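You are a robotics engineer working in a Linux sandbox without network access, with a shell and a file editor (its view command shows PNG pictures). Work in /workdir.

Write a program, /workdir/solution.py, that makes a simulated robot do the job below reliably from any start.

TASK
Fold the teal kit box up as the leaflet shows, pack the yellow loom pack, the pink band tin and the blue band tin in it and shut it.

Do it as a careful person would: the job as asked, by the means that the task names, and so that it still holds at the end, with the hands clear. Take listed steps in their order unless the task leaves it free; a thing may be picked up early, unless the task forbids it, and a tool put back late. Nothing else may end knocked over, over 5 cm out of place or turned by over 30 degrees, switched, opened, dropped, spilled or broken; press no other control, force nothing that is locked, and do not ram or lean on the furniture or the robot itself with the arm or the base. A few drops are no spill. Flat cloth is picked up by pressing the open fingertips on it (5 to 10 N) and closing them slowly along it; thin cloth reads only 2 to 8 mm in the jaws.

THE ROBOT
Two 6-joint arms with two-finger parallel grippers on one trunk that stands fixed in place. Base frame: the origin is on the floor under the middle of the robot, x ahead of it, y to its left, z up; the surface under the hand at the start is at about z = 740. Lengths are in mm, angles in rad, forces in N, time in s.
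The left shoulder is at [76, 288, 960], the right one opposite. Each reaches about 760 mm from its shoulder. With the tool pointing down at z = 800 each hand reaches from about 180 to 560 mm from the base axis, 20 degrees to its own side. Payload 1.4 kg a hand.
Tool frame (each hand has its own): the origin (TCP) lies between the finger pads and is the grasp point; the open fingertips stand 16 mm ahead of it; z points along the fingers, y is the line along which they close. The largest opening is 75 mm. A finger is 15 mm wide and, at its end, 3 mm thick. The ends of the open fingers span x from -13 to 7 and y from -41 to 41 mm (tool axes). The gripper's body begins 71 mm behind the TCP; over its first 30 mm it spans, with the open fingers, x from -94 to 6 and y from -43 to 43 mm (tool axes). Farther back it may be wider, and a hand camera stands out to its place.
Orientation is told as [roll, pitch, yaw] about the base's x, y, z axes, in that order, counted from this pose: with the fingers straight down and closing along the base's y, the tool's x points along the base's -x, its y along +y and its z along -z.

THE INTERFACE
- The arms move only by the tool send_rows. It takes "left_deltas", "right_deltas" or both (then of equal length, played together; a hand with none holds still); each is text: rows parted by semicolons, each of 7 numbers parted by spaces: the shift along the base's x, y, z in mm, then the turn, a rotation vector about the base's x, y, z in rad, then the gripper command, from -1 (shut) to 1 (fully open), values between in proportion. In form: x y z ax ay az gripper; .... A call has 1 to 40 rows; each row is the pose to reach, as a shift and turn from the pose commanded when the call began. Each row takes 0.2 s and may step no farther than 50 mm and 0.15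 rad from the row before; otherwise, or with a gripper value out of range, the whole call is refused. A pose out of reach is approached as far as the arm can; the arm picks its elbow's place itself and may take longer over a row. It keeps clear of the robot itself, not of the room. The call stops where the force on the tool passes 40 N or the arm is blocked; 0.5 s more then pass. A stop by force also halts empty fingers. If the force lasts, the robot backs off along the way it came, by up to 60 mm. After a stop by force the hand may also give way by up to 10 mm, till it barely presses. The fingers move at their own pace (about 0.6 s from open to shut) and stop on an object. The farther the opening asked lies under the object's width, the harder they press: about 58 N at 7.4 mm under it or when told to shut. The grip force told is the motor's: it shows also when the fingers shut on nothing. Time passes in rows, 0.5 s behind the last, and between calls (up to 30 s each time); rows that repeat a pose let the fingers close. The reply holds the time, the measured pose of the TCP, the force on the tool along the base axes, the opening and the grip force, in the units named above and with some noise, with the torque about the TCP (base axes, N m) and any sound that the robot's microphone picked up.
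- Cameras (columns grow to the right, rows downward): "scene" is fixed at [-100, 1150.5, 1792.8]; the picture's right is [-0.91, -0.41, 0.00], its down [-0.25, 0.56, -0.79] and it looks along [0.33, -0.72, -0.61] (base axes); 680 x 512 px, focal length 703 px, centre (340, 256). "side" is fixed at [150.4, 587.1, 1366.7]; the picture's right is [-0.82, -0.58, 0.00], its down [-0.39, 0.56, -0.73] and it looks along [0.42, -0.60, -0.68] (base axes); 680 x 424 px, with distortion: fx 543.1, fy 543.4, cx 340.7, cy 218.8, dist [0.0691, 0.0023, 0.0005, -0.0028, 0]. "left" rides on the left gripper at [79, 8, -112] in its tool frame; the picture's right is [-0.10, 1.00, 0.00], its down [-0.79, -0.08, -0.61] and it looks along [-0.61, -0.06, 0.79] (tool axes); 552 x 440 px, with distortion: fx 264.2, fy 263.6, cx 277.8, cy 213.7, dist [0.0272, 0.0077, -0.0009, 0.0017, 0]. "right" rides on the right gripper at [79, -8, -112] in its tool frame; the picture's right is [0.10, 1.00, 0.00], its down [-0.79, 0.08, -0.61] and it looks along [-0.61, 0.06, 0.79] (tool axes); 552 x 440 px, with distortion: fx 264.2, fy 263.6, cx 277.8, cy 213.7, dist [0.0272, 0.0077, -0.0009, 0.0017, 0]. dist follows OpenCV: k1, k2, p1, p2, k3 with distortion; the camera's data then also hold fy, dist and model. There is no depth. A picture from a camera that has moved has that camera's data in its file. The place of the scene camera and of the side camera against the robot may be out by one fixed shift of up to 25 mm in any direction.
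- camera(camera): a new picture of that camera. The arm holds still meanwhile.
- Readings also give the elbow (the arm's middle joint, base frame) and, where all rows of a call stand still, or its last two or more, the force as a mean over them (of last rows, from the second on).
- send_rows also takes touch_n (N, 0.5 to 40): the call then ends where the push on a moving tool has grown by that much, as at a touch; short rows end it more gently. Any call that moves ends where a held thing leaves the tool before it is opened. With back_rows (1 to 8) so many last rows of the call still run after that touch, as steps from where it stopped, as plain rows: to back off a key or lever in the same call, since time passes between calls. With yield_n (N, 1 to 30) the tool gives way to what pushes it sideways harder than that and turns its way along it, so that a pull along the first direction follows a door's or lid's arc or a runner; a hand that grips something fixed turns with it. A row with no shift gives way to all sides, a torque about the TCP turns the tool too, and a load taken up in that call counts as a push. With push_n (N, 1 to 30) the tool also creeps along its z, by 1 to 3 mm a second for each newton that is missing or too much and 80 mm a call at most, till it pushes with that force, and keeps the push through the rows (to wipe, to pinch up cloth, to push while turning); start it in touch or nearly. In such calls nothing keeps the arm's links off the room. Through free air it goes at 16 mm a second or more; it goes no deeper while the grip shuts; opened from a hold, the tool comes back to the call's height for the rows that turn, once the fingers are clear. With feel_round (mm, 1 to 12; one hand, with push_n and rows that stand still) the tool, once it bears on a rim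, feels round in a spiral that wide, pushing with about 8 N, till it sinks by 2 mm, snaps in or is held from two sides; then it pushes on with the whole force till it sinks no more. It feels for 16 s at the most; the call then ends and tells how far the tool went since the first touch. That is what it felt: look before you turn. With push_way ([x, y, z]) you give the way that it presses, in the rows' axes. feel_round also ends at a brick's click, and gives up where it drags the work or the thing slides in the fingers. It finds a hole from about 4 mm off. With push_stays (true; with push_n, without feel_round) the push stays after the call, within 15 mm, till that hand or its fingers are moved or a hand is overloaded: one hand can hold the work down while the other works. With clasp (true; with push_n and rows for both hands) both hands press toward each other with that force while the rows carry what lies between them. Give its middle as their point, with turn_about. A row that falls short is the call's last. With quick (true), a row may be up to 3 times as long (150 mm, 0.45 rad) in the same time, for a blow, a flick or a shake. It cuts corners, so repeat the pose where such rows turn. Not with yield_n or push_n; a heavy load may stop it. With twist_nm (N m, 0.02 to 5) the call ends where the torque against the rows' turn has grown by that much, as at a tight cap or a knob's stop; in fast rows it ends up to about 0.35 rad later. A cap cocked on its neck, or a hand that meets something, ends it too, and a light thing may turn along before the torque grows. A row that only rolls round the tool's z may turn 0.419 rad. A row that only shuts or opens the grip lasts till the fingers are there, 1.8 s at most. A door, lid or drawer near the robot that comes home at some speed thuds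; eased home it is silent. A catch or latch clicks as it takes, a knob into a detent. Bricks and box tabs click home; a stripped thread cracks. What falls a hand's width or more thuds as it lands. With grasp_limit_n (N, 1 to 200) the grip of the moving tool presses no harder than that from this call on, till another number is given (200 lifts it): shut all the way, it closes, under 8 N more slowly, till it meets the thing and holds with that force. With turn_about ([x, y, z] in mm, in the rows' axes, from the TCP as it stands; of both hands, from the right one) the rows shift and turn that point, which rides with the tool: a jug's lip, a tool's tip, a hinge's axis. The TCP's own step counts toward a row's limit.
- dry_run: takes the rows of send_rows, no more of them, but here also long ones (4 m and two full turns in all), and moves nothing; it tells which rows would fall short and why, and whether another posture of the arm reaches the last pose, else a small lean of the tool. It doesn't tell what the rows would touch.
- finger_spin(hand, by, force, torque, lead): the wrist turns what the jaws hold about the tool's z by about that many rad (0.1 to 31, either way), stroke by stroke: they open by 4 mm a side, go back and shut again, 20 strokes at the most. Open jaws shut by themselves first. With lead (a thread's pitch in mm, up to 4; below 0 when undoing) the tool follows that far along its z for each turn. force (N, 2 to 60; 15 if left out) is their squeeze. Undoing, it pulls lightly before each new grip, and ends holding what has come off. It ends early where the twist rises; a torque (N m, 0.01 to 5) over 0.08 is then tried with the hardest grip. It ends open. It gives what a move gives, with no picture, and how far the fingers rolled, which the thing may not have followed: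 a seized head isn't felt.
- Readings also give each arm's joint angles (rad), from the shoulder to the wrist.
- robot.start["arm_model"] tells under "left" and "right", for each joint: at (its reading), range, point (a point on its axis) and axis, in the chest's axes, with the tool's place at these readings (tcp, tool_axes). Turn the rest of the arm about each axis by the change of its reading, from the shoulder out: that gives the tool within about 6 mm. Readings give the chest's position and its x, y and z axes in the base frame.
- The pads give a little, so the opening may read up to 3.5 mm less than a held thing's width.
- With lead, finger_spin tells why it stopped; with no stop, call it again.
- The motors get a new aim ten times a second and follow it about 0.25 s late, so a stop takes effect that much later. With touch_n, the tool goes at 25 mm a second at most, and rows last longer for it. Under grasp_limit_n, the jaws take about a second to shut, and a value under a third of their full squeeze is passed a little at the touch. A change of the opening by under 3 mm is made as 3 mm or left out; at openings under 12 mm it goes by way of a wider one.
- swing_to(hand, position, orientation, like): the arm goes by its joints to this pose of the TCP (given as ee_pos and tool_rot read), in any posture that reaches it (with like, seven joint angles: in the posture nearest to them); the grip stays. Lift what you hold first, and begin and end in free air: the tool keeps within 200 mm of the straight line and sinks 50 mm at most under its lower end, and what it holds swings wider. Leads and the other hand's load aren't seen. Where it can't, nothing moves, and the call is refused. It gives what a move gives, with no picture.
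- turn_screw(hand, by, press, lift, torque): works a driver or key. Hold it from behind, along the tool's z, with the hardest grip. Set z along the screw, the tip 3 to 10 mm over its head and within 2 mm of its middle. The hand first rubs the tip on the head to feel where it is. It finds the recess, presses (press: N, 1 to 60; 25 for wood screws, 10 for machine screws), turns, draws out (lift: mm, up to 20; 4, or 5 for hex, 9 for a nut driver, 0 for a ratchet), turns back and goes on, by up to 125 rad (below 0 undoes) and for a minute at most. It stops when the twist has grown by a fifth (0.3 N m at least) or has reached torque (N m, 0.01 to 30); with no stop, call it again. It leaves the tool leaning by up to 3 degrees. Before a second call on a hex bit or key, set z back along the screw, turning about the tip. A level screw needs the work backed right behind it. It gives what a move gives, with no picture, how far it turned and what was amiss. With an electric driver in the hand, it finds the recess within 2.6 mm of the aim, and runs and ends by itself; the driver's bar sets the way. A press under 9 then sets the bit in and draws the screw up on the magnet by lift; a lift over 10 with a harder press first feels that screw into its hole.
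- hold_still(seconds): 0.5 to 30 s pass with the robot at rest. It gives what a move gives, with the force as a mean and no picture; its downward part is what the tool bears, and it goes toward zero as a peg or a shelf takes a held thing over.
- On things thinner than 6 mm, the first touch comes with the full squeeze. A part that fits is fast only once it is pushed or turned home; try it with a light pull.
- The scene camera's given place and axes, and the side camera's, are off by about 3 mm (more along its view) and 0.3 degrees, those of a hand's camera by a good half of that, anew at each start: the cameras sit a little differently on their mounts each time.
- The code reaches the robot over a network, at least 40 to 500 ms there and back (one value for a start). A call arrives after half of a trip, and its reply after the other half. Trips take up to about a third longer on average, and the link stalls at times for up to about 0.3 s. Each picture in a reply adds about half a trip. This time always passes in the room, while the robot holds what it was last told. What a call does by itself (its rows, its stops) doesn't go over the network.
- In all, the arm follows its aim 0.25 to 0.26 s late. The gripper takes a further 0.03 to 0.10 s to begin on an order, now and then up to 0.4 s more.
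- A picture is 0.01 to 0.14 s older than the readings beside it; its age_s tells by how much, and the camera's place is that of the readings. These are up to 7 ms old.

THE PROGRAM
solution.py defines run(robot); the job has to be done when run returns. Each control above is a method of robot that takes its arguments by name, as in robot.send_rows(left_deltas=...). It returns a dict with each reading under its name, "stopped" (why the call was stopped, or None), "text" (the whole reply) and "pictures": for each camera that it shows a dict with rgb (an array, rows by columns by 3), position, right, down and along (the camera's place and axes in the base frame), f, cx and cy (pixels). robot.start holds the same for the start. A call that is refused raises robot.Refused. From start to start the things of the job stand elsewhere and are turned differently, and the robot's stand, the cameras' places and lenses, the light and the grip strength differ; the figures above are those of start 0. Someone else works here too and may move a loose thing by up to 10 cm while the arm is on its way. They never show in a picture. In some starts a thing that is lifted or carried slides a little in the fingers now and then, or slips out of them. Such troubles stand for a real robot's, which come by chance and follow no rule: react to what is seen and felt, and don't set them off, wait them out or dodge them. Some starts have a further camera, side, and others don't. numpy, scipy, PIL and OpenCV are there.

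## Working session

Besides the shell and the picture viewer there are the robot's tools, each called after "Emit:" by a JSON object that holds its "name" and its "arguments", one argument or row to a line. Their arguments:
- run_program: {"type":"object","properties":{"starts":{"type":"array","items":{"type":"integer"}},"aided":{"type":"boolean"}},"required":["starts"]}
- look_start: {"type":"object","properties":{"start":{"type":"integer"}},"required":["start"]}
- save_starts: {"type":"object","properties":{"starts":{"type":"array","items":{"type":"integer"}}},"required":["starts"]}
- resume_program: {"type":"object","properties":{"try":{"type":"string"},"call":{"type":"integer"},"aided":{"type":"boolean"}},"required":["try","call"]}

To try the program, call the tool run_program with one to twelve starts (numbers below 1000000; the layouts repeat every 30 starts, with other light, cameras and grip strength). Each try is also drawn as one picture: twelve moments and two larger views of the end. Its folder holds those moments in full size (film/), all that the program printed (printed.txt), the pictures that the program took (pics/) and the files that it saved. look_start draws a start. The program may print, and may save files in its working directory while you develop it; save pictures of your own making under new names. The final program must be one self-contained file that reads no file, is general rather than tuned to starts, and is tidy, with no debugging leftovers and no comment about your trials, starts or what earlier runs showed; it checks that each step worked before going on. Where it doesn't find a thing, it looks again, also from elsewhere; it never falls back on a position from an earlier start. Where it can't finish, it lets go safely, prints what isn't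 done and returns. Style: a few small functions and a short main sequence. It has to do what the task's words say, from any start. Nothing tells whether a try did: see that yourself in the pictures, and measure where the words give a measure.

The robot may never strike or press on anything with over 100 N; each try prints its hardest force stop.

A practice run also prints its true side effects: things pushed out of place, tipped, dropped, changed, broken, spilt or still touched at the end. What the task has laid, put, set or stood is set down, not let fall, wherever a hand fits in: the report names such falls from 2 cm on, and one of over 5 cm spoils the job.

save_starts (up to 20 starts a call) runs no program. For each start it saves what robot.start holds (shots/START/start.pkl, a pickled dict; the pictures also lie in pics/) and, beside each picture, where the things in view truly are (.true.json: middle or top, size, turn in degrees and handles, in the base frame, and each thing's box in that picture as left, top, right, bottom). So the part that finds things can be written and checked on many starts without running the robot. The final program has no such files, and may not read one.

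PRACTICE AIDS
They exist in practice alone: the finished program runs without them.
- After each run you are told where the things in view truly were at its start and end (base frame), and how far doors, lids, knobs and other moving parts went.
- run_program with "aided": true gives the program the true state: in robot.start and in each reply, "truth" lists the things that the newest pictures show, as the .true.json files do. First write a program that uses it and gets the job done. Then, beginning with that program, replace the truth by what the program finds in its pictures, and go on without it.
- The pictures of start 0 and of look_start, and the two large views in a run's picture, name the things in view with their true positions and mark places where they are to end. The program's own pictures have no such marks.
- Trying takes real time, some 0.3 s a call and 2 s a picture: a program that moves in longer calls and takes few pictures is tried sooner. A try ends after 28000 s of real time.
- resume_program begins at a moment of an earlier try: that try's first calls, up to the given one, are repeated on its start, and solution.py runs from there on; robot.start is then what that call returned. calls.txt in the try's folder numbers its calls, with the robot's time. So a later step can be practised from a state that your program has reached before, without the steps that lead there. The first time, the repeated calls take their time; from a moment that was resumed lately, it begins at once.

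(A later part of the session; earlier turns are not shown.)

View /workdir/pics/a.png

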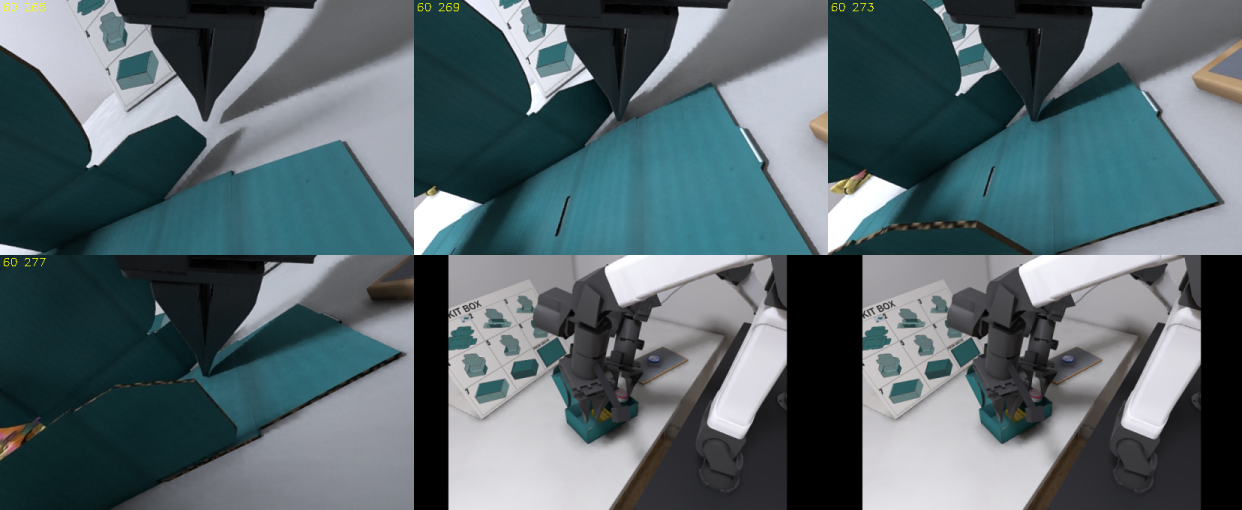

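```bash
cd /workdir && wc -l src/*.py dev/*.py && cat src/a_core.py src/b_see.py
```

```text
   317 src/a_core.py
   188 src/b_see.py
    92 src/c_survey.py
   141 src/d_hands.py
   125 src/e_walls.py
    82 src/f_sides.py
    77 src/g_lid.py
   140 src/h_goods.py
   150 src/y_main.py
    35 dev/body.py
    47 dev/boxm.py
    10 dev/bx.py
    28 dev/cal.py
    21 dev/calfit.py
    26 dev/calmod.py
     2 dev/ed.py
    41 dev/fake.py
     9 dev/fk.py
    49 dev/flat.py
    20 dev/fliptest.py
     7 dev/full.py
   169 dev/h.py
    38 dev/kin.py
    10 dev/lg.py
     3 dev/lib.py
    47 dev/maps.py
    49 dev/outline.py
    18 dev/pm.py
    23 dev/reach.py
    37 dev/refine.py
    30 dev/rig0.py
   129 dev/rig1.py
    18 dev/show.py
   215 dev/steps.py
   393 dev/steps_old.py
    12 dev/tr.py
    32 dev/util.py
  2830 total
"""Folds the teal kit box, packs the loom pack and the two tins in it and shuts it.

Lengths are in mm and angles in degrees, except for joint angles and rotation vectors (rad).
The box frame lies under the middle of the box's floor: x to the right, y toward the lid, z up.
Hand poses are those of the point between the fingertips, written for the right hand in the box
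frame; for the left hand they are mirrored.
"""
import itertools

import cv2
import numpy as np
from numpy.linalg import inv, norm
from scipy.ndimage import map_coordinates
from scipy.optimize import least_squares
from scipy.spatial.transform import Rotation

LEFT, RIGHT = -1, 1
NAME = {LEFT: "left", RIGHT: "right"}
TABLE = 740.0
CARD = 1.5
FREE = (0, 0, 0)


class Trouble(Exception):
    """A step did not work."""


# ---------------------------------------------------------------- poses

def pose(turn=(0, 0, 0), at=(0, 0, 0)):
    matrix = np.eye(4)
    matrix[:3, :3] = cv2.Rodrigues(np.array(turn, float))[0]
    matrix[:3, 3] = at
    return matrix


def shift(x=0, y=0, z=0):
    return pose(at=(x, y, z))


def rx(angle):
    return pose((np.radians(angle), 0, 0))


def ry(angle):
    return pose((0, np.radians(angle), 0))


def rz(angle):
    return pose((0, 0, np.radians(angle)))


def sin(angle):
    return np.sin(np.radians(angle))


def cos(angle):
    return np.cos(np.radians(angle))


def heading(frame):
    return np.degrees(np.arctan2(frame[1, 0], frame[0, 0]))


def apply(frame, points):
    return np.asarray(points) @ frame[:3, :3].T + frame[:3, 3]


def difference(a, b):
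    """The shift and the rotation vector that lead from pose a to pose b."""
    return b[:3, 3] - a[:3, 3], Rotation.from_matrix(b[:3, :3] @ a[:3, :3].T).as_rotvec()


def blend(a, b, share):
    way, turn = difference(a, b)
    return shift(*(a[:3, 3] + way * share)) @ pose(turn * share) @ shift(*-a[:3, 3]) @ a


def steps(a, b, longest, widest):
    way, turn = difference(a, b)
    return int(max(norm(way) / longest, norm(turn) / widest)) + 1


def hand(x=0, y=0, z=0, yaw=0, out=0, front=0):
    """A hand pose. At yaw 0 the camera is in front and the fingers close along x; at 90 it is
    on the outer side. The hand's body leans outward by `out` and to the front by `front`."""
    return shift(x, y, z) @ ry(out) @ rx(front) @ rz(yaw + 90) @ ry(180)


def back(target, distance):
    """The same pose, drawn back along the fingers."""
    return target @ shift(0, 0, -distance)


def mirrored(side, target):
    return np.diag([side, 1, 1, 1.0]) @ target @ np.diag([1, side, 1, 1.0])


TIP = shift(0, 0, 16)


# ---------------------------------------------------------------- the arms

class Arm:
    """One arm's kinematics, its calibration and what it was last told."""

    JOINTS = [0, 1, 3, 4, 5, 6]
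    STIFFNESS = np.array([80, 80, 80, 10, 10, 10.0])
    FRICTION = np.array([0.18, 0.42, 0.35, 0.055, 0.048, 0.042])
    FARTHEST = 110  # with its command much farther off than this, the arm counts as blocked
    # How far joint zeros, the arm's base and its camera's mount may lie from their stated places.
    SPREAD = np.r_[np.radians([1.5, 1, 1, 4, 3, 3, 0.6, 0.9, 3]), 30, 30, 6, np.radians([0.2] * 3), [1.3] * 3]

    def __init__(self, side, start):
        self.side, self.name = side, NAME[side]
        model, chest = start["arm_model"][self.name], np.array(start["chest position"])
        self.home, self.range, points, axes = (np.array(model[key])[self.JOINTS]
                                               for key in ("at", "range", "point", "axis"))
        self.points, self.axes = points + chest, axes / norm(axes, axis=1)[:, None]
        self.tool = pose(Rotation.from_matrix(np.array(model["tool_axes"]).T).as_rotvec(), model["tcp"] + chest)
        self.error, self.sightings = np.zeros(18), []
        self.drift = np.zeros(6)
        self.told = 75.0
        self.read(start)
        self.rest(self.reading)

    def chain(self, q):
        """The TCP's pose at joint angles q, and each joint's place and axis."""
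        frame, points, axes = np.eye(4), [], []
        for point, axis, angle in zip(self.points, self.axes, q - self.home):
            points.append(apply(frame, point))
            axes.append(frame[:3, :3] @ axis)
            joint = pose(axis * angle)
            joint[:3, 3] = point - joint[:3, :3] @ point
            frame = frame @ joint
        return frame @ self.tool, np.array(points), np.array(axes)

    def solve(self, target, q):
        """Joint angles near q for a TCP pose, and by how much they miss it."""
        for _ in range(40):
            tcp, points, axes = self.chain(q)
            way, turn = difference(tcp, target)
            miss = np.r_[way, 200 * turn]
            if norm(miss) < 0.03:
                break
            jacobian = np.hstack([np.cross(axes, tcp[:3, 3] - points), 200 * axes]).T
            change = np.linalg.solve(jacobian.T @ jacobian + 25 * np.eye(6), jacobian.T @ miss)
            q = q + change * min(1, 0.4 / np.abs(change).max())
        return q, norm(miss)

    def base(self, error=None):
        error = self.error if error is None else error
        return shift(350, 0, TABLE) @ pose(error[6:9], error[9:12]) @ shift(-350, 0, -TABLE)

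    def tcp(self, q, error=None):
        """Where the TCP truly is when the joints read q."""
        error = self.error if error is None else error
        return self.base(error) @ self.chain(q + error[:6])[0]

    def tip(self):
        return self.tcp(self.q) @ TIP

    def reach(self, tip, q, margin=0.01):
        """Joint readings near q that bring the fingertips to a pose, or None."""
        q, miss = self.solve(inv(self.base()) @ tip @ inv(TIP), q + self.error[:6])
        q = q - self.error[:6]
        inside = np.all(q > self.range[:, 0] + margin) and np.all(q < self.range[:, 1] - margin)
        return q if miss < 1 and inside else None

    def levers(self, q):
        """Joint torques per newton at the fingertips."""
        tcp, points, axes = self.chain(q)
        return np.cross(axes, (tcp @ TIP)[:3, 3] - points) / 1000

    def lag(self, q, push):
        """How far the soft joints must be told beyond q to rest there and push so hard."""
        return (self.levers(q) @ push + self.drift * self.FRICTION) / self.STIFFNESS

    def plan(self, tip, push):
        """Works out the TCP pose to command for the next row."""
        q = self.reach(tip, self.goal)
        if q is None:
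            raise Trouble(f"the {self.name} hand cannot reach far enough")
        self.drift = np.clip(self.drift + (q - self.goal) / 0.003, -1, 1)
        self.goal, self.aim, self.push = q, tip, push
        tcp = self.chain(q)[0]
        for _ in range(3):
            self.planned = self.chain(q + self.lag(q, push))[0]
            push = push * min(1, self.FARTHEST / norm(difference(tcp, self.planned)[0] + 1e-6))

    def read(self, reply):
        turn = Rotation.from_euler("xyz", reply[self.name + "_tool_rot"]).as_rotvec()
        self.reading = pose(turn, reply[self.name + "_ee_pos"]) @ ry(180)
        self.q = self.solve(self.reading, np.array(reply[self.name + "_joint angles"])[self.JOINTS])[0]
        self.opening = reply[self.name + "_grip_width"]

    def rest(self, command):
        """Drops what was planned: the next move starts from where the hand is."""
        self.command = self.planned = command
        self.goal, self.aim, self.push, self.width = self.q, self.tip(), np.zeros(3), self.told

    def learn(self, mount, camera):
        """Refits the calibration with one more true pose of the hand's camera; returns the worst misfit."""
        self.sightings.append((self.q, mount, camera))

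        def misfit(scaled):
            error, parts = scaled * self.SPREAD, [scaled]
            for q, mount, camera in self.sightings:
                to_tip = inv(mount) @ TIP
                way, turn = difference(self.camera(q, mount, error) @ to_tip, camera @ to_tip)
                parts += [way, 220 * turn]
            return np.concatenate(parts)

        fit = least_squares(misfit, self.error / self.SPREAD, loss="soft_l1", f_scale=2, max_nfev=8)
        self.correct(fit.x * self.SPREAD)
        return np.abs(fit.fun[18:]).max()

    def correct(self, error):
        self.error = error
        self.aim = self.tcp(self.goal) @ TIP

    def camera(self, q, mount, error=None):
        error = self.error if error is None else error
        return self.tcp(q, error) @ mount @ pose(error[12:15], error[15:])


class Rig:
    """The robot, and what is known of the job: the box's pose and folds, the hand that holds it,
    the sounds heard, the places of the goods and which of them the right hand carries."""

    def __init__(self, robot):
        self.robot = robot
        self.arms = {side: Arm(side, robot.start) for side in NAME}
        self.box, self.folds = np.eye(4), {}
        self.holder, self.heard = None, ""
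        self.places, self.load, self.lifted, self.goods_edge = {}, None, set(), 0

    def aim(self, side):
        return mirrored(side, inv(self.box) @ self.arms[side].aim)

    def tip(self, side):
        return mirrored(side, inv(self.box) @ self.arms[side].tip())

    def move(self, side, *keys, step=12, wait=1, **options):
        """Leads a hand through keys: each a pose, or (pose, opening) or (pose, opening, push)."""
        self.together({side: keys}, step, wait, **options)

    def together(self, keys, step=12, wait=1, **options):
        """The same for one or both hands; they arrive at their keys at the same time."""
        arms = [self.arms[side] for side in keys]
        try:
            rows = [row for goals in zip(*keys.values()) for row in self.leg(arms, goals, step)]
            rows += rows[-1:] * wait
            for first in range(0, len(rows), 40):
                self.send(arms, rows[first:first + 40], options)
        except Trouble:
            for arm in arms:
                arm.rest(arm.command)
            raise

    def leg(self, arms, keys, step):
        """The rows up to each arm's next key: for each arm a TCP command and an opening."""
        goals, count = [], 1
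        for arm, key in zip(arms, keys):
            target, width, push = (*key, None)[:3] if isinstance(key, tuple) else (key, None, None)
            target = self.box @ mirrored(arm.side, target)
            width = arm.width if width is None else min(width, 75)
            push = arm.push if push is None else self.box[:3, :3] @ np.multiply(push, (arm.side, 1, 1))
            count = max(count, steps(arm.aim, target, step, 0.1),
                        int(max(abs(width - arm.width) / 13, norm(push - arm.push) / 2.6)) + 1)
            goals.append((target, width, push))
        for left in range(count, 0, -1):
            last = [arm.planned for arm in arms]
            for arm, (target, width, push) in zip(arms, goals):
                arm.width += (width - arm.width) / left
                arm.plan(blend(arm.aim, target, 1 / left), arm.push + (push - arm.push) / left)
            parts = max(steps(old, arm.planned, 48, 0.145) for old, arm in zip(last, arms))
            for part in range(1, parts + 1):
                yield [(blend(old, arm.planned, part / parts), arm.width) for old, arm in zip(last, arms)]

    def send(self, arms, rows, options):
        deltas = {}
        for arm, own in zip(arms, zip(*rows)):
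            numbers = [np.r_[(*difference(arm.command, command), width / 37.5 - 1)] for command, width in own]
            deltas[arm.name + "_deltas"] = ";".join(" ".join(f"{v:.4f}" for v in row) for row in numbers)
        if "fall short" in self.robot.dry_run(**deltas)["text"]:
            raise Trouble("a move would fall short")
        reply = self.robot.send_rows(**deltas, **options)
        self.heard += reply["text"]
        for arm, (command, width) in zip(arms, rows[-1]):
            arm.command, arm.told = command, width
        for arm in self.arms.values():
            arm.read(reply)
        if reply["stopped"]:
            for arm in self.arms.values():
                arm.rest(arm.reading)
            raise Trouble(f"the move was stopped: {reply['stopped']}")

    def grasp(self, side, force=200):
        """Shuts the fingers with no more than that force; returns the opening."""
        self.move(side, (self.aim(side), 0), wait=3, grasp_limit_n=force)
        for _ in range(4):
            before = self.arms[side].opening
            self.move(side, self.aim(side), wait=0)
            if before - self.arms[side].opening < 0.5:
                break
        return self.arms[side].opening

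    def view(self, camera):
        """A new picture of a hand's camera (given by its side) or of a fixed one (by name)."""
        name = NAME.get(camera, camera)
        view = View(self.robot.camera(camera=name)["pictures"][name])
        if camera in NAME:
            arm = self.arms[camera]
            view.mount = inv(arm.reading) @ view.pose
            view.pose = arm.camera(arm.q, view.mount)
        return view


# ---------------------------------------------------------------- the box's shape

def symmetric(half):
    return half + [(-x, y) for x, y in reversed(half)]


def blank_panels():
    """For each panel of the flat blank: its parent, a point of its crease, its way out, its rim."""
    panels = {
        "floor": (None, (0, 0), (0, 1), symmetric([(85.7, -51), (85.7, 51)])),
        "front": ("floor", (0, -51), (0, -1), symmetric([(7.5, -94), (10.5, -101.2), (83.3, -101.2), (83.3, -51)])),
        "back": ("floor", (0, 51), (0, 1), symmetric([(83.3, 51), (83.3, 100), (77.2, 101)])),
        "lid": ("back", (0, 101), (0, 1), symmetric([(77.2, 101), (77.2, 200.6)])),
        "tuck": ("lid", (0, 200.6), (0, 1), symmetric([(72, 200.6), (72, 228), (65.6, 241.5), (52, 245.8)]))}
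    ear = [(83.3, 53), (129.8, 56.7), (129.8, 83.8), (105, 98.3), (83.3, 99.6)]
    wing = [(77.2, 103.5), (86, 106), (96.4, 113), (107.5, 127), (118.5, 146), (118.5, 182), (77.2, 196.5)]
    for side in NAME:
        for name, parent, rim in (
                ("front ear", "front", [(x, -y) for x, y in ear]), ("back ear", "back", ear), ("wing", "lid", wing),
                ("outer", "floor", [(85.7, -52.6), (135.7, -52.6), (135.7, 52.6), (85.7, 52.6)]),
                ("top", ("outer", side), [(135.7, -48.8), (140.4, -48.6), (140.4, 48.6), (135.7, 48.8)]),
                ("inner", ("top", side), [(140.4, -48.6), (189, -45.7), (189, 45.7), (140.4, 48.6)])):
            rim = [(side * x, y) for x, y in rim]
            panels[name, side] = parent, rim[0], (side, 0), rim
    return panels


def rim_samples(rim, spacing=3.0):
    """Points along a rim, each with the rim's direction and its outward normal."""
    rim = np.array(rim, float)
    sense = np.sign(cv2.contourArea(rim.astype(np.float32), True))
    for a, b in zip(rim, np.roll(rim, -1, 0)):
        along = (b - a) / norm(b - a)
        for t in np.linspace(0, 1, int(norm(b - a) / spacing) + 2)[:-1]:
            yield [*(a + t * (b - a)), 0], [*along, 0], [sense * along[1], -sense * along[0], 0]


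PANELS = blank_panels()
RIMS = [np.array(list(rim_samples(panel[3]))) for panel in PANELS.values()]
OWNER = np.concatenate([np.full(len(rim), i) for i, rim in enumerate(RIMS)])
SAMPLES = np.concatenate(RIMS)


def panel_frames(folds):
    frames = {None: shift(z=CARD / 2)}
    for name, (parent, crease, way, _) in PANELS.items():
        turn = np.radians(folds.get(name, 0)) * np.array([way[1], -way[0], 0])
        frames[name] = frames[parent] @ shift(*crease) @ pose(turn) @ shift(*np.negative(crease))
    return np.array([frames[name] for name in PANELS])


def placed(frames, owner, points):
    return np.einsum("nij,nj->ni", frames[owner, :3, :3], points) + frames[owner, :3, 3]


# ---------------------------------------------------------------- seeing the box

class View:
    """A picture with its camera. `card` is 1 on teal, -1 on the light table and 0 where unsure."""

    def __init__(self, picture):
        self.rgb = picture["rgb"].astype(np.float32)
        axes = np.array([picture["right"], picture["down"], picture["along"]]).T
        self.pose = pose(Rotation.from_matrix(axes).as_rotvec(), picture["position"])
        self.focal = np.array([picture["f"], picture.get("fy", picture["f"])])
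        self.centre = np.array([picture["cx"], picture["cy"]])
        self.lens = picture.get("dist", np.zeros(5))
        smooth = cv2.GaussianBlur(self.rgb, (0, 0), 0.8) + 6
        cyan = smooth[..., 1:].mean(2)
        self.teal = (cyan - smooth[..., 0]) / (cyan + smooth[..., 0])
        light = np.clip((smooth[..., 0] - 70) / 25, 0, 1)
        self.card = np.clip((self.teal - 0.15) / 0.08, -light, 1)

    def project(self, points, camera=None):
        local = apply(inv(self.pose if camera is None else camera), points)
        depth = np.maximum(local[..., 2], 1)
        x, y = np.clip(local[..., 0] / depth, -3, 3), np.clip(local[..., 1] / depth, -3, 3)
        k1, k2, p1, p2, k3 = self.lens
        r = x * x + y * y
        gain = 1 + r * (k1 + r * (k2 + r * k3))
        return np.stack([x * gain + 2 * p1 * x * y + p2 * (r + 2 * x * x),
                         y * gain + 2 * p2 * x * y + p1 * (r + 2 * y * y)], -1) * self.focal + self.centre


def pick(image, pixels, outside=0.0):
    return map_coordinates(image, [pixels[..., 1], pixels[..., 0]], order=1, cval=outside)


def beyond(name, folds):
    """Whether a panel moves with one of these folds."""
    return name is not None and (name in folds or beyond(PANELS[name][0], folds))


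def outline(view, box, folds, without=()):
    """The box's silhouette: for each point its panel, its place on that, its pixel and normal."""
    shown = np.array([not beyond(name, without) for name in PANELS])
    frames = box @ panel_frames(folds)
    point, along, outward = SAMPLES[:, 0], SAMPLES[:, 1], SAMPLES[:, 2]
    at, ahead, outside, above = (view.project(placed(frames, OWNER, point + d)) for d in (0, along, outward, (0, 0, 1)))
    normal = (ahead - at)[:, ::-1] * (1, -1)
    normal /= norm(normal, axis=1)[:, None] + 1e-9
    normal *= np.sign(((outside - at) * normal).sum(1))[:, None]
    face = np.sign(((above - at) * normal).sum(1))[:, None] * CARD / 2
    mask = np.zeros(view.card.shape, np.uint8)
    for index in np.flatnonzero(shown):
        cv2.fillPoly(mask, [np.int32(at[OWNER == index] * 8)], 1, shift=3)
    at = at + face * (above - at)
    keep = np.all([pick(mask, at + d * normal, 1) == 0 for d in (2.5, 5)], 0) & shown[OWNER]
    return OWNER[keep], (point + face * (0, 0, 1))[keep], at[keep], normal[keep]


def agreement(view, box, folds):
    """How many points of the silhouette have card inside and table outside, less those reversed."""
    _, _, at, normal = outline(view, box, folds)
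    return (pick(view.card, at - 3 * normal) - pick(view.card, at + 3 * normal)).sum() / 2


def search(view, box, folds, reach, turn, without=()):
    """The best pose of the box on the table within so many mm and degrees of the given one."""
    while reach > 3:
        owner, points, at, normal = outline(view, box, folds, without)
        if len(owner) < 20:
            break
        some = np.linspace(0, len(owner) - 1, 150).astype(int)
        points = placed(panel_frames(folds), owner[some], points[some])
        count = 21 if reach > 40 else 9
        gap = 2 * reach / (count - 1) * view.focal[0] / norm(view.pose[:3, 3] - box[:3, 3])
        card = cv2.GaussianBlur(view.card, (0, 0), max(gap / 2.5, 1))
        steps = np.linspace(-reach, reach, count)
        ways = np.array([(x, y, 0) for x in steps for y in steps])
        best = []
        for angle in np.linspace(-turn, turn, count):
            pixels = view.project(apply(box @ rz(angle), points) + ways[:, None])
            across = normal[some] * max(gap * 0.6, 2.5)
            score = (pick(card, pixels - across) - pick(card, pixels + across)).sum(1)
            best.append((score.max(), angle, ways[score.argmax()]))
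        _, angle, way = max(best, key=lambda each: each[0])
        box = shift(*way) @ box @ rz(angle)
        reach, turn = reach * 2.5 / (count - 1), turn * 3 / (count - 1)
    return box


def edges(view, at, normal, span):
    """Where the picture changes from card to table within `span` pixels of each point."""
    steps = np.arange(-span - 3, span + 3.1, 0.5)
    line = at[:, None] + steps[:, None] * normal[:, None]
    teal, red = pick(view.teal, line, np.nan), pick(view.rgb[..., 0], line, np.nan)
    valid = (teal[:, :-12] - teal[:, 12:] > 0.15) & (red[:, 12:] > red[:, :-12] * 1.6 + 10) & (red[:, 12:] > 70)
    strength = np.nan_to_num(valid * (red[:, 7:-5] - red[:, 5:-7]))
    best = strength.argmax(1)
    ramp = np.take_along_axis(red, best[:, None] + np.arange(13), 1)
    low, high = ramp[:, :2].mean(1)[:, None], ramp[:, -2:].mean(1)[:, None]
    offset = steps[best] + 6.05 - 0.5 * np.clip((ramp - low) / (high - low + 1e-6), 0, 1).sum(1)
    return at + np.nan_to_num(offset)[:, None] * normal, (strength.max(1) > 8) & np.isfinite(offset)


def refine(view, box, folds, loose=(), camera_spread=(0.004, 1.2), box_spread=20.0):
    """Fits the camera's pose, the box's pose and the loose folds to the edges in the picture.
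    Returns them with the number of edge points that agree."""
    spread = np.r_[np.repeat(camera_spread, 3), box_spread, box_spread, box_spread / 2, [15] * len(loose)]
    start, scaled, agreeing = view.pose, np.zeros(len(spread)), 0

    def state(scaled):
        x = scaled * spread
        angles = {**folds, **{name: folds.get(name, 0) + d for name, d in zip(loose, x[9:])}}
        return start @ pose(x[:3], x[3:6]), box @ shift(x[6], x[7]) @ rz(x[8]), angles

    for span in (12, 7, 4, 2):
        view.pose, *shape = state(scaled)
        owner, points, at, normal = outline(view, *shape)
        target, found = edges(view, at, normal, span)
        if found.sum() < 25:
            agreeing = 0
            break
        owner, points, target, normal = owner[found], points[found], target[found], normal[found]

        def misfit(scaled):
            camera, place, angles = state(scaled)
            pixels = view.project(placed(place @ panel_frames(angles), owner, points), camera)
            off, soft = ((pixels - target) * normal).sum(1), max(span / 5, 0.5)
            return np.r_[np.sign(off) * np.sqrt(np.log1p((off / soft) ** 2)) * 0.4, scaled]

        fit = least_squares(misfit, scaled, method="lm", max_nfev=12 * len(scaled))
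        scaled, agreeing = fit.x, int((np.abs(fit.fun[:len(owner)]) < 0.55).sum())
    view.pose = start
    return (*state(scaled), agreeing)
```

```bash
cd /workdir && cat src/c_survey.py src/d_hands.py
```

```text
# ---------------------------------------------------------------- finding the blank

def spot(x, y, turn=0):
    """A box frame at a place on the table, turned by so much from facing the robot."""
    return shift(x, y, TABLE) @ rz(turn - 90)


def seen_from(rig, side, frame):
    """Turns hand poses in another box frame into poses in the present one."""
    flip = np.diag([side, 1, 1, 1.0])
    return flip @ inv(rig.box) @ frame @ flip


def stand_aside(rig, *sides):
    keys = {}
    for side in sides:
        frame = spot(330, np.clip(rig.box[1, 3], 0, 200))
        keys[side] = [(seen_from(rig, side, frame) @ hand(260, -20, 170, 30, 5, 15), None, FREE)]
    rig.together(keys, step=40, wait=0)


def look(rig, side, *loose):
    """Finds the box anew with a hand's camera and measures the loose folds."""
    for place, reach in (((75, -40, 165, 25, 12, 20), 110), ((130, -20, 175, 45, 20, 20), 170)):
        frame = spot(np.clip(rig.box[0, 3], 365, 400), rig.box[1, 3])
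        rig.move(side, (seen_from(rig, side, frame) @ hand(*place), 0, FREE), step=35, wait=2)
        view, fits = rig.view(side), []
        for box in (rig.box, *(search(view, rig.box, rig.folds, reach, 25, without) for without in {(), loose})):
            folds = dict(rig.folds)
            for name in loose:
                folds[name] = max(range(-50, 140, 3), key=lambda angle: agreement(view, box, {**folds, name: angle}))
            fits.append(refine(view, box, folds, loose))
        _, box, folds, agreeing = max(fits, key=lambda fit: fit[3])
        if DEBUG: print('agreeing', agreeing, end='')
        if agreeing > 115:
            rig.box, rig.folds = box, folds
            return
    raise Trouble("the box is not seen clearly")


def find_blank(rig, views):
    """Takes the blank's rough pose from the picture that shows it best."""
    found = [(search(view, spot(360, 130), {}, 240, 60), view) for view in views]
    box, view = max(found, key=lambda each: agreement(each[1], each[0], {}))
    seen = agreement(view, box, {}) > 220
    rig.box = box if seen else spot(360, 130)
    return seen


def calibrate(rig, side):
    """Looks at the blank from several postures to learn where the hand truly is."""
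    arm, misfit = rig.arms[side], 0
    frame = spot(np.clip(rig.box[0, 3] + 40, 365, 390), np.clip(rig.box[1, 3], 40, 160 if side == LEFT else 110))
    for x, y, z, *turns in ((75, -40, 165, 25, 12, 20), (30, -30, 120, 0, 0, 15), (90, -20, 85, -10, 40, 5),
                            (30, 0, 70, 10, 0, 28), (60, -20, 110, 45, -5, 15), (110, 10, 80, 50, 25, 22),
                            (130, 30, 110, 90, 10, 10), (100, 0, 70, 90, 38, 10), (70, 20, 70, 70, 15, -8)):
        rig.move(side, (seen_from(rig, side, frame) @ hand(x, y, z, *turns), 30), step=35, wait=2)
        view = rig.view(side)
        view.pose = rig.box @ inv(search(view, rig.box, {}, 40 if arm.sightings else 90, 10)) @ view.pose
        camera, _, _, agreeing = refine(view, rig.box, {}, camera_spread=(0.05, 15), box_spread=0.01)
        if agreeing > 110:
            misfit = arm.learn(view.mount, camera)
    stand_aside(rig, side)
    if DEBUG: print('calibrated', side, len(arm.sightings), round(misfit, 1))
    return len(arm.sightings) >= 6 and misfit < 12


def survey(rig):
    """Finds the blank and calibrates both arms on it; begins anew if it did not lie still meanwhile."""
    views = [View(picture) for picture in rig.robot.start["pictures"].values()]
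    for _ in range(4):
        seen = find_blank(rig, views)
        stand_aside(rig, LEFT, RIGHT)
        if seen and calibrate(rig, LEFT) and calibrate(rig, RIGHT):
            # The box was only roughly found: what both arms agree on as their offset is rather the box's.
            common = np.zeros(18)
            common[8:11] = np.mean([arm.error[8:11] for arm in rig.arms.values()], 0)
            rig.box = before = inv(rig.arms[LEFT].base(common)) @ rig.box
            for arm in rig.arms.values():
                arm.correct(arm.error - common)
            look(rig, LEFT)
            if DEBUG: print('still', difference(before, rig.box)[0])
            if steps(before, rig.box, 7, 0.05) == 1:
                return
        stand_aside(rig, LEFT, RIGHT)
        for arm in rig.arms.values():
            arm.sightings = []
            arm.correct(np.zeros(18))
        views = [rig.view(name) for name in rig.robot.start["pictures"]]
    raise Trouble("the flat box was not seen clearly")


# ---------------------------------------------------------------- holding and moving the box

READY = (190, -25, 110, 50, 25, 12)


def lowest(target, width=0):
    """How far the lowest corner of the fingertips lies under the point between them."""
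    return -min((target[:3, :3] @ (x, y, 0))[2] for x in (-5, 6) for y in (-3 - width / 2, 3 + width / 2))


def on_card(target, width=0):
    return shift(z=CARD + lowest(target, width) - 1) @ target


def press(rig, target, width, force):
    """Sets the right hand's fingertips down and presses."""
    rig.move(RIGHT, (back(shift(z=35) @ target, 55), width, FREE), shift(z=12) @ target, step=30, wait=0)
    rig.move(RIGHT, target, (target, None, (0, 0, -1.5)), (target, None, (0, 0, -force)), step=5)


def press_on(rig, x, y):
    """Holds flat card down with two fingertips, the right hand leaning out of the other's way."""
    turn = np.interp(rig.box[:2, 3].sum(), (500, 620), (0, -25))
    press(rig, on_card(shift(x, y) @ rz(turn) @ hand(yaw=90, out=38), 64), 64, 18)


def lift_off(rig, *sides):
    rig.together({side: [(rig.aim(side), None, FREE), shift(z=12) @ rig.aim(side),
                         back(shift(z=45) @ rig.aim(side), 25)] for side in sides}, step=25, wait=0)


def drag(rig, goal, sides=(LEFT, RIGHT), force=5):
    """Slides the open blank to a new place under the fingertips."""
    starts, ends, far = {}, {}, np.clip((rig.box[0, 3] - 290) / 100, 0, 1)
    for side in sides:
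        turned = seen_from(rig, side, spot(0, 0)) @ hand(yaw=75, out=28, front=12 * far)
        turned[:3, 3] = 0
        place = (112 - side * np.interp(rig.box[1, 3], (90, 170), (30, 0)), 25 - 35 * far, 0)
        starts[side] = shift(*place) @ on_card(turned)
        ends[side] = shift(*apply(seen_from(rig, side, goal), place)) @ on_card(turned)
    rig.together({side: [(back(at, 70), 0, FREE), shift(z=12) @ at] for side, at in starts.items()}, step=30, wait=0)
    rig.together({side: [at, (at, None, (0, 0, -1.5)), (at, None, (0, 0, -force))] for side, at in starts.items()}, step=5)
    keys = {}
    for side in sides:
        way, off = ends[side][:3, 3] - starts[side][:3, 3], rig.tip(side)[:3, 3] - starts[side][:3, 3]
        off, push = shift(*off[:2]), force * (0.36 * way / max(norm(way), 5) - (0, 0, 1))
        keys[side] = [(off @ starts[side], None, push), off @ ends[side]]
    rig.together(keys, step=12)
    rig.box = goal
    for side in sides:
        rig.arms[side].aim = rig.arms[side].tip()
    lift_off(rig, *sides)


def free_blank(rig):
    """The goods' board may lie on the blank's flap: holds the board and draws the blank away from it."""
    find_goods(rig, *GOODS)
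    first, middle, last = sorted((place[:2, 3] for place in rig.places.values()), key=lambda at: at[1])
    across = (last - first)[::-1] * (48, -48) / norm(last - first)
    beside = min((at + way for at in (first, middle, last) for way in (across, -across)),
                 key=lambda at: at[1] + 2 * max(abs(at[0] - 385), 65))

    for _ in range(3):
        gap = apply(rig.box, SAMPLES[:, 0])[:, 1].min() - last[1]
        if gap > 72:
            rig.goods_edge = last[1]
            return stand_aside(rig, RIGHT)
        press(rig, inv(rig.box) @ spot(*beside) @ hand(z=BOARD + 3, front=15), 0, 2.5)
        drag(rig, shift(0, 92 - gap) @ rig.box, [LEFT], 17)
        lift_off(rig, RIGHT)
        look(rig, LEFT)
    raise Trouble("the flat box did not come free of the board")


def bring(rig, goal):
    """Drags the blank till it is seen to lie near the goal."""
    for _ in range(3):
        if steps(rig.box, goal, 20, 0.1) == 1:
            break
        drag(rig, goal)
        look(rig, LEFT)


def clamp(rig, side, grip):
    """Shuts the fingers on the front wall and presses the box on the table."""
    rig.move(side, (grip, 0), (grip, None, FREE), wait=2)
    if not 0.5 < rig.arms[side].opening < 3:
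        raise Trouble("the front wall is not between the fingers")
    rig.move(side, (grip, None, (0, 0, -15)))
    rig.holder = side


def let_go(rig):
    side, rig.holder = rig.holder, None
    if side:
        aim = rig.aim(side)
        rig.move(side, (aim, None, FREE), (aim, rig.arms[side].opening + 18), aim, back(aim, 55), hand(*READY), step=20, wait=0)


def hold(rig, side):
    """Takes the box by its upright front wall."""
    if rig.holder != side:
        let_go(rig)
        rig.move(-side, hand(*READY), step=30, wait=0)
        look(rig, side)
        grip = hand(53, -51, 38, 90, 50)
        rig.move(side, (back(shift(z=40) @ grip, 30), 30, FREE), back(grip, 35), grip, step=20, wait=0)
        clamp(rig, side, grip)


def carry(rig, goal, *helpers):
    """Moves the held box just clear of the table."""
    keys = {}
    for side in (rig.holder, *helpers):
        grip = rig.aim(side)
        moved = seen_from(rig, side, goal) @ grip
        keys[side] = [(grip, None, FREE), shift(z=3) @ grip, shift(z=3) @ moved, moved,
                      (moved, None, (0, 0, -15 * (side == rig.holder)))]
    rig.together(keys, wait=2)
    rig.box = goal


def withdraw(rig):
    """After a trouble: the holding hand presses the box down again, the others draw back."""
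    if rig.holder and rig.arms[rig.holder].opening < 0.5:
        rig.holder = None
    if rig.load and rig.arms[RIGHT].opening < GOODS[rig.load][3] - 8:
        rig.load = None
    for side, arm in rig.arms.items():
        aim = rig.aim(side)
        if side == rig.holder:
            rig.move(side, (shift(z=37 - aim[2, 3]) @ aim, 0, (0, 0, -15)))
        elif aim[2, 3] < 160:
            width = 0 if side == RIGHT and rig.load else arm.opening + 18
            rig.move(side, (aim, width, FREE), aim, back(aim, 20), shift(z=max(85 - aim[2, 3], 20)) @ back(aim, 45), wait=0)
    for side in NAME:
        if side != rig.holder:
            rig.move(side, hand(*READY), step=25, wait=0)
            stand_aside(rig, side)
```

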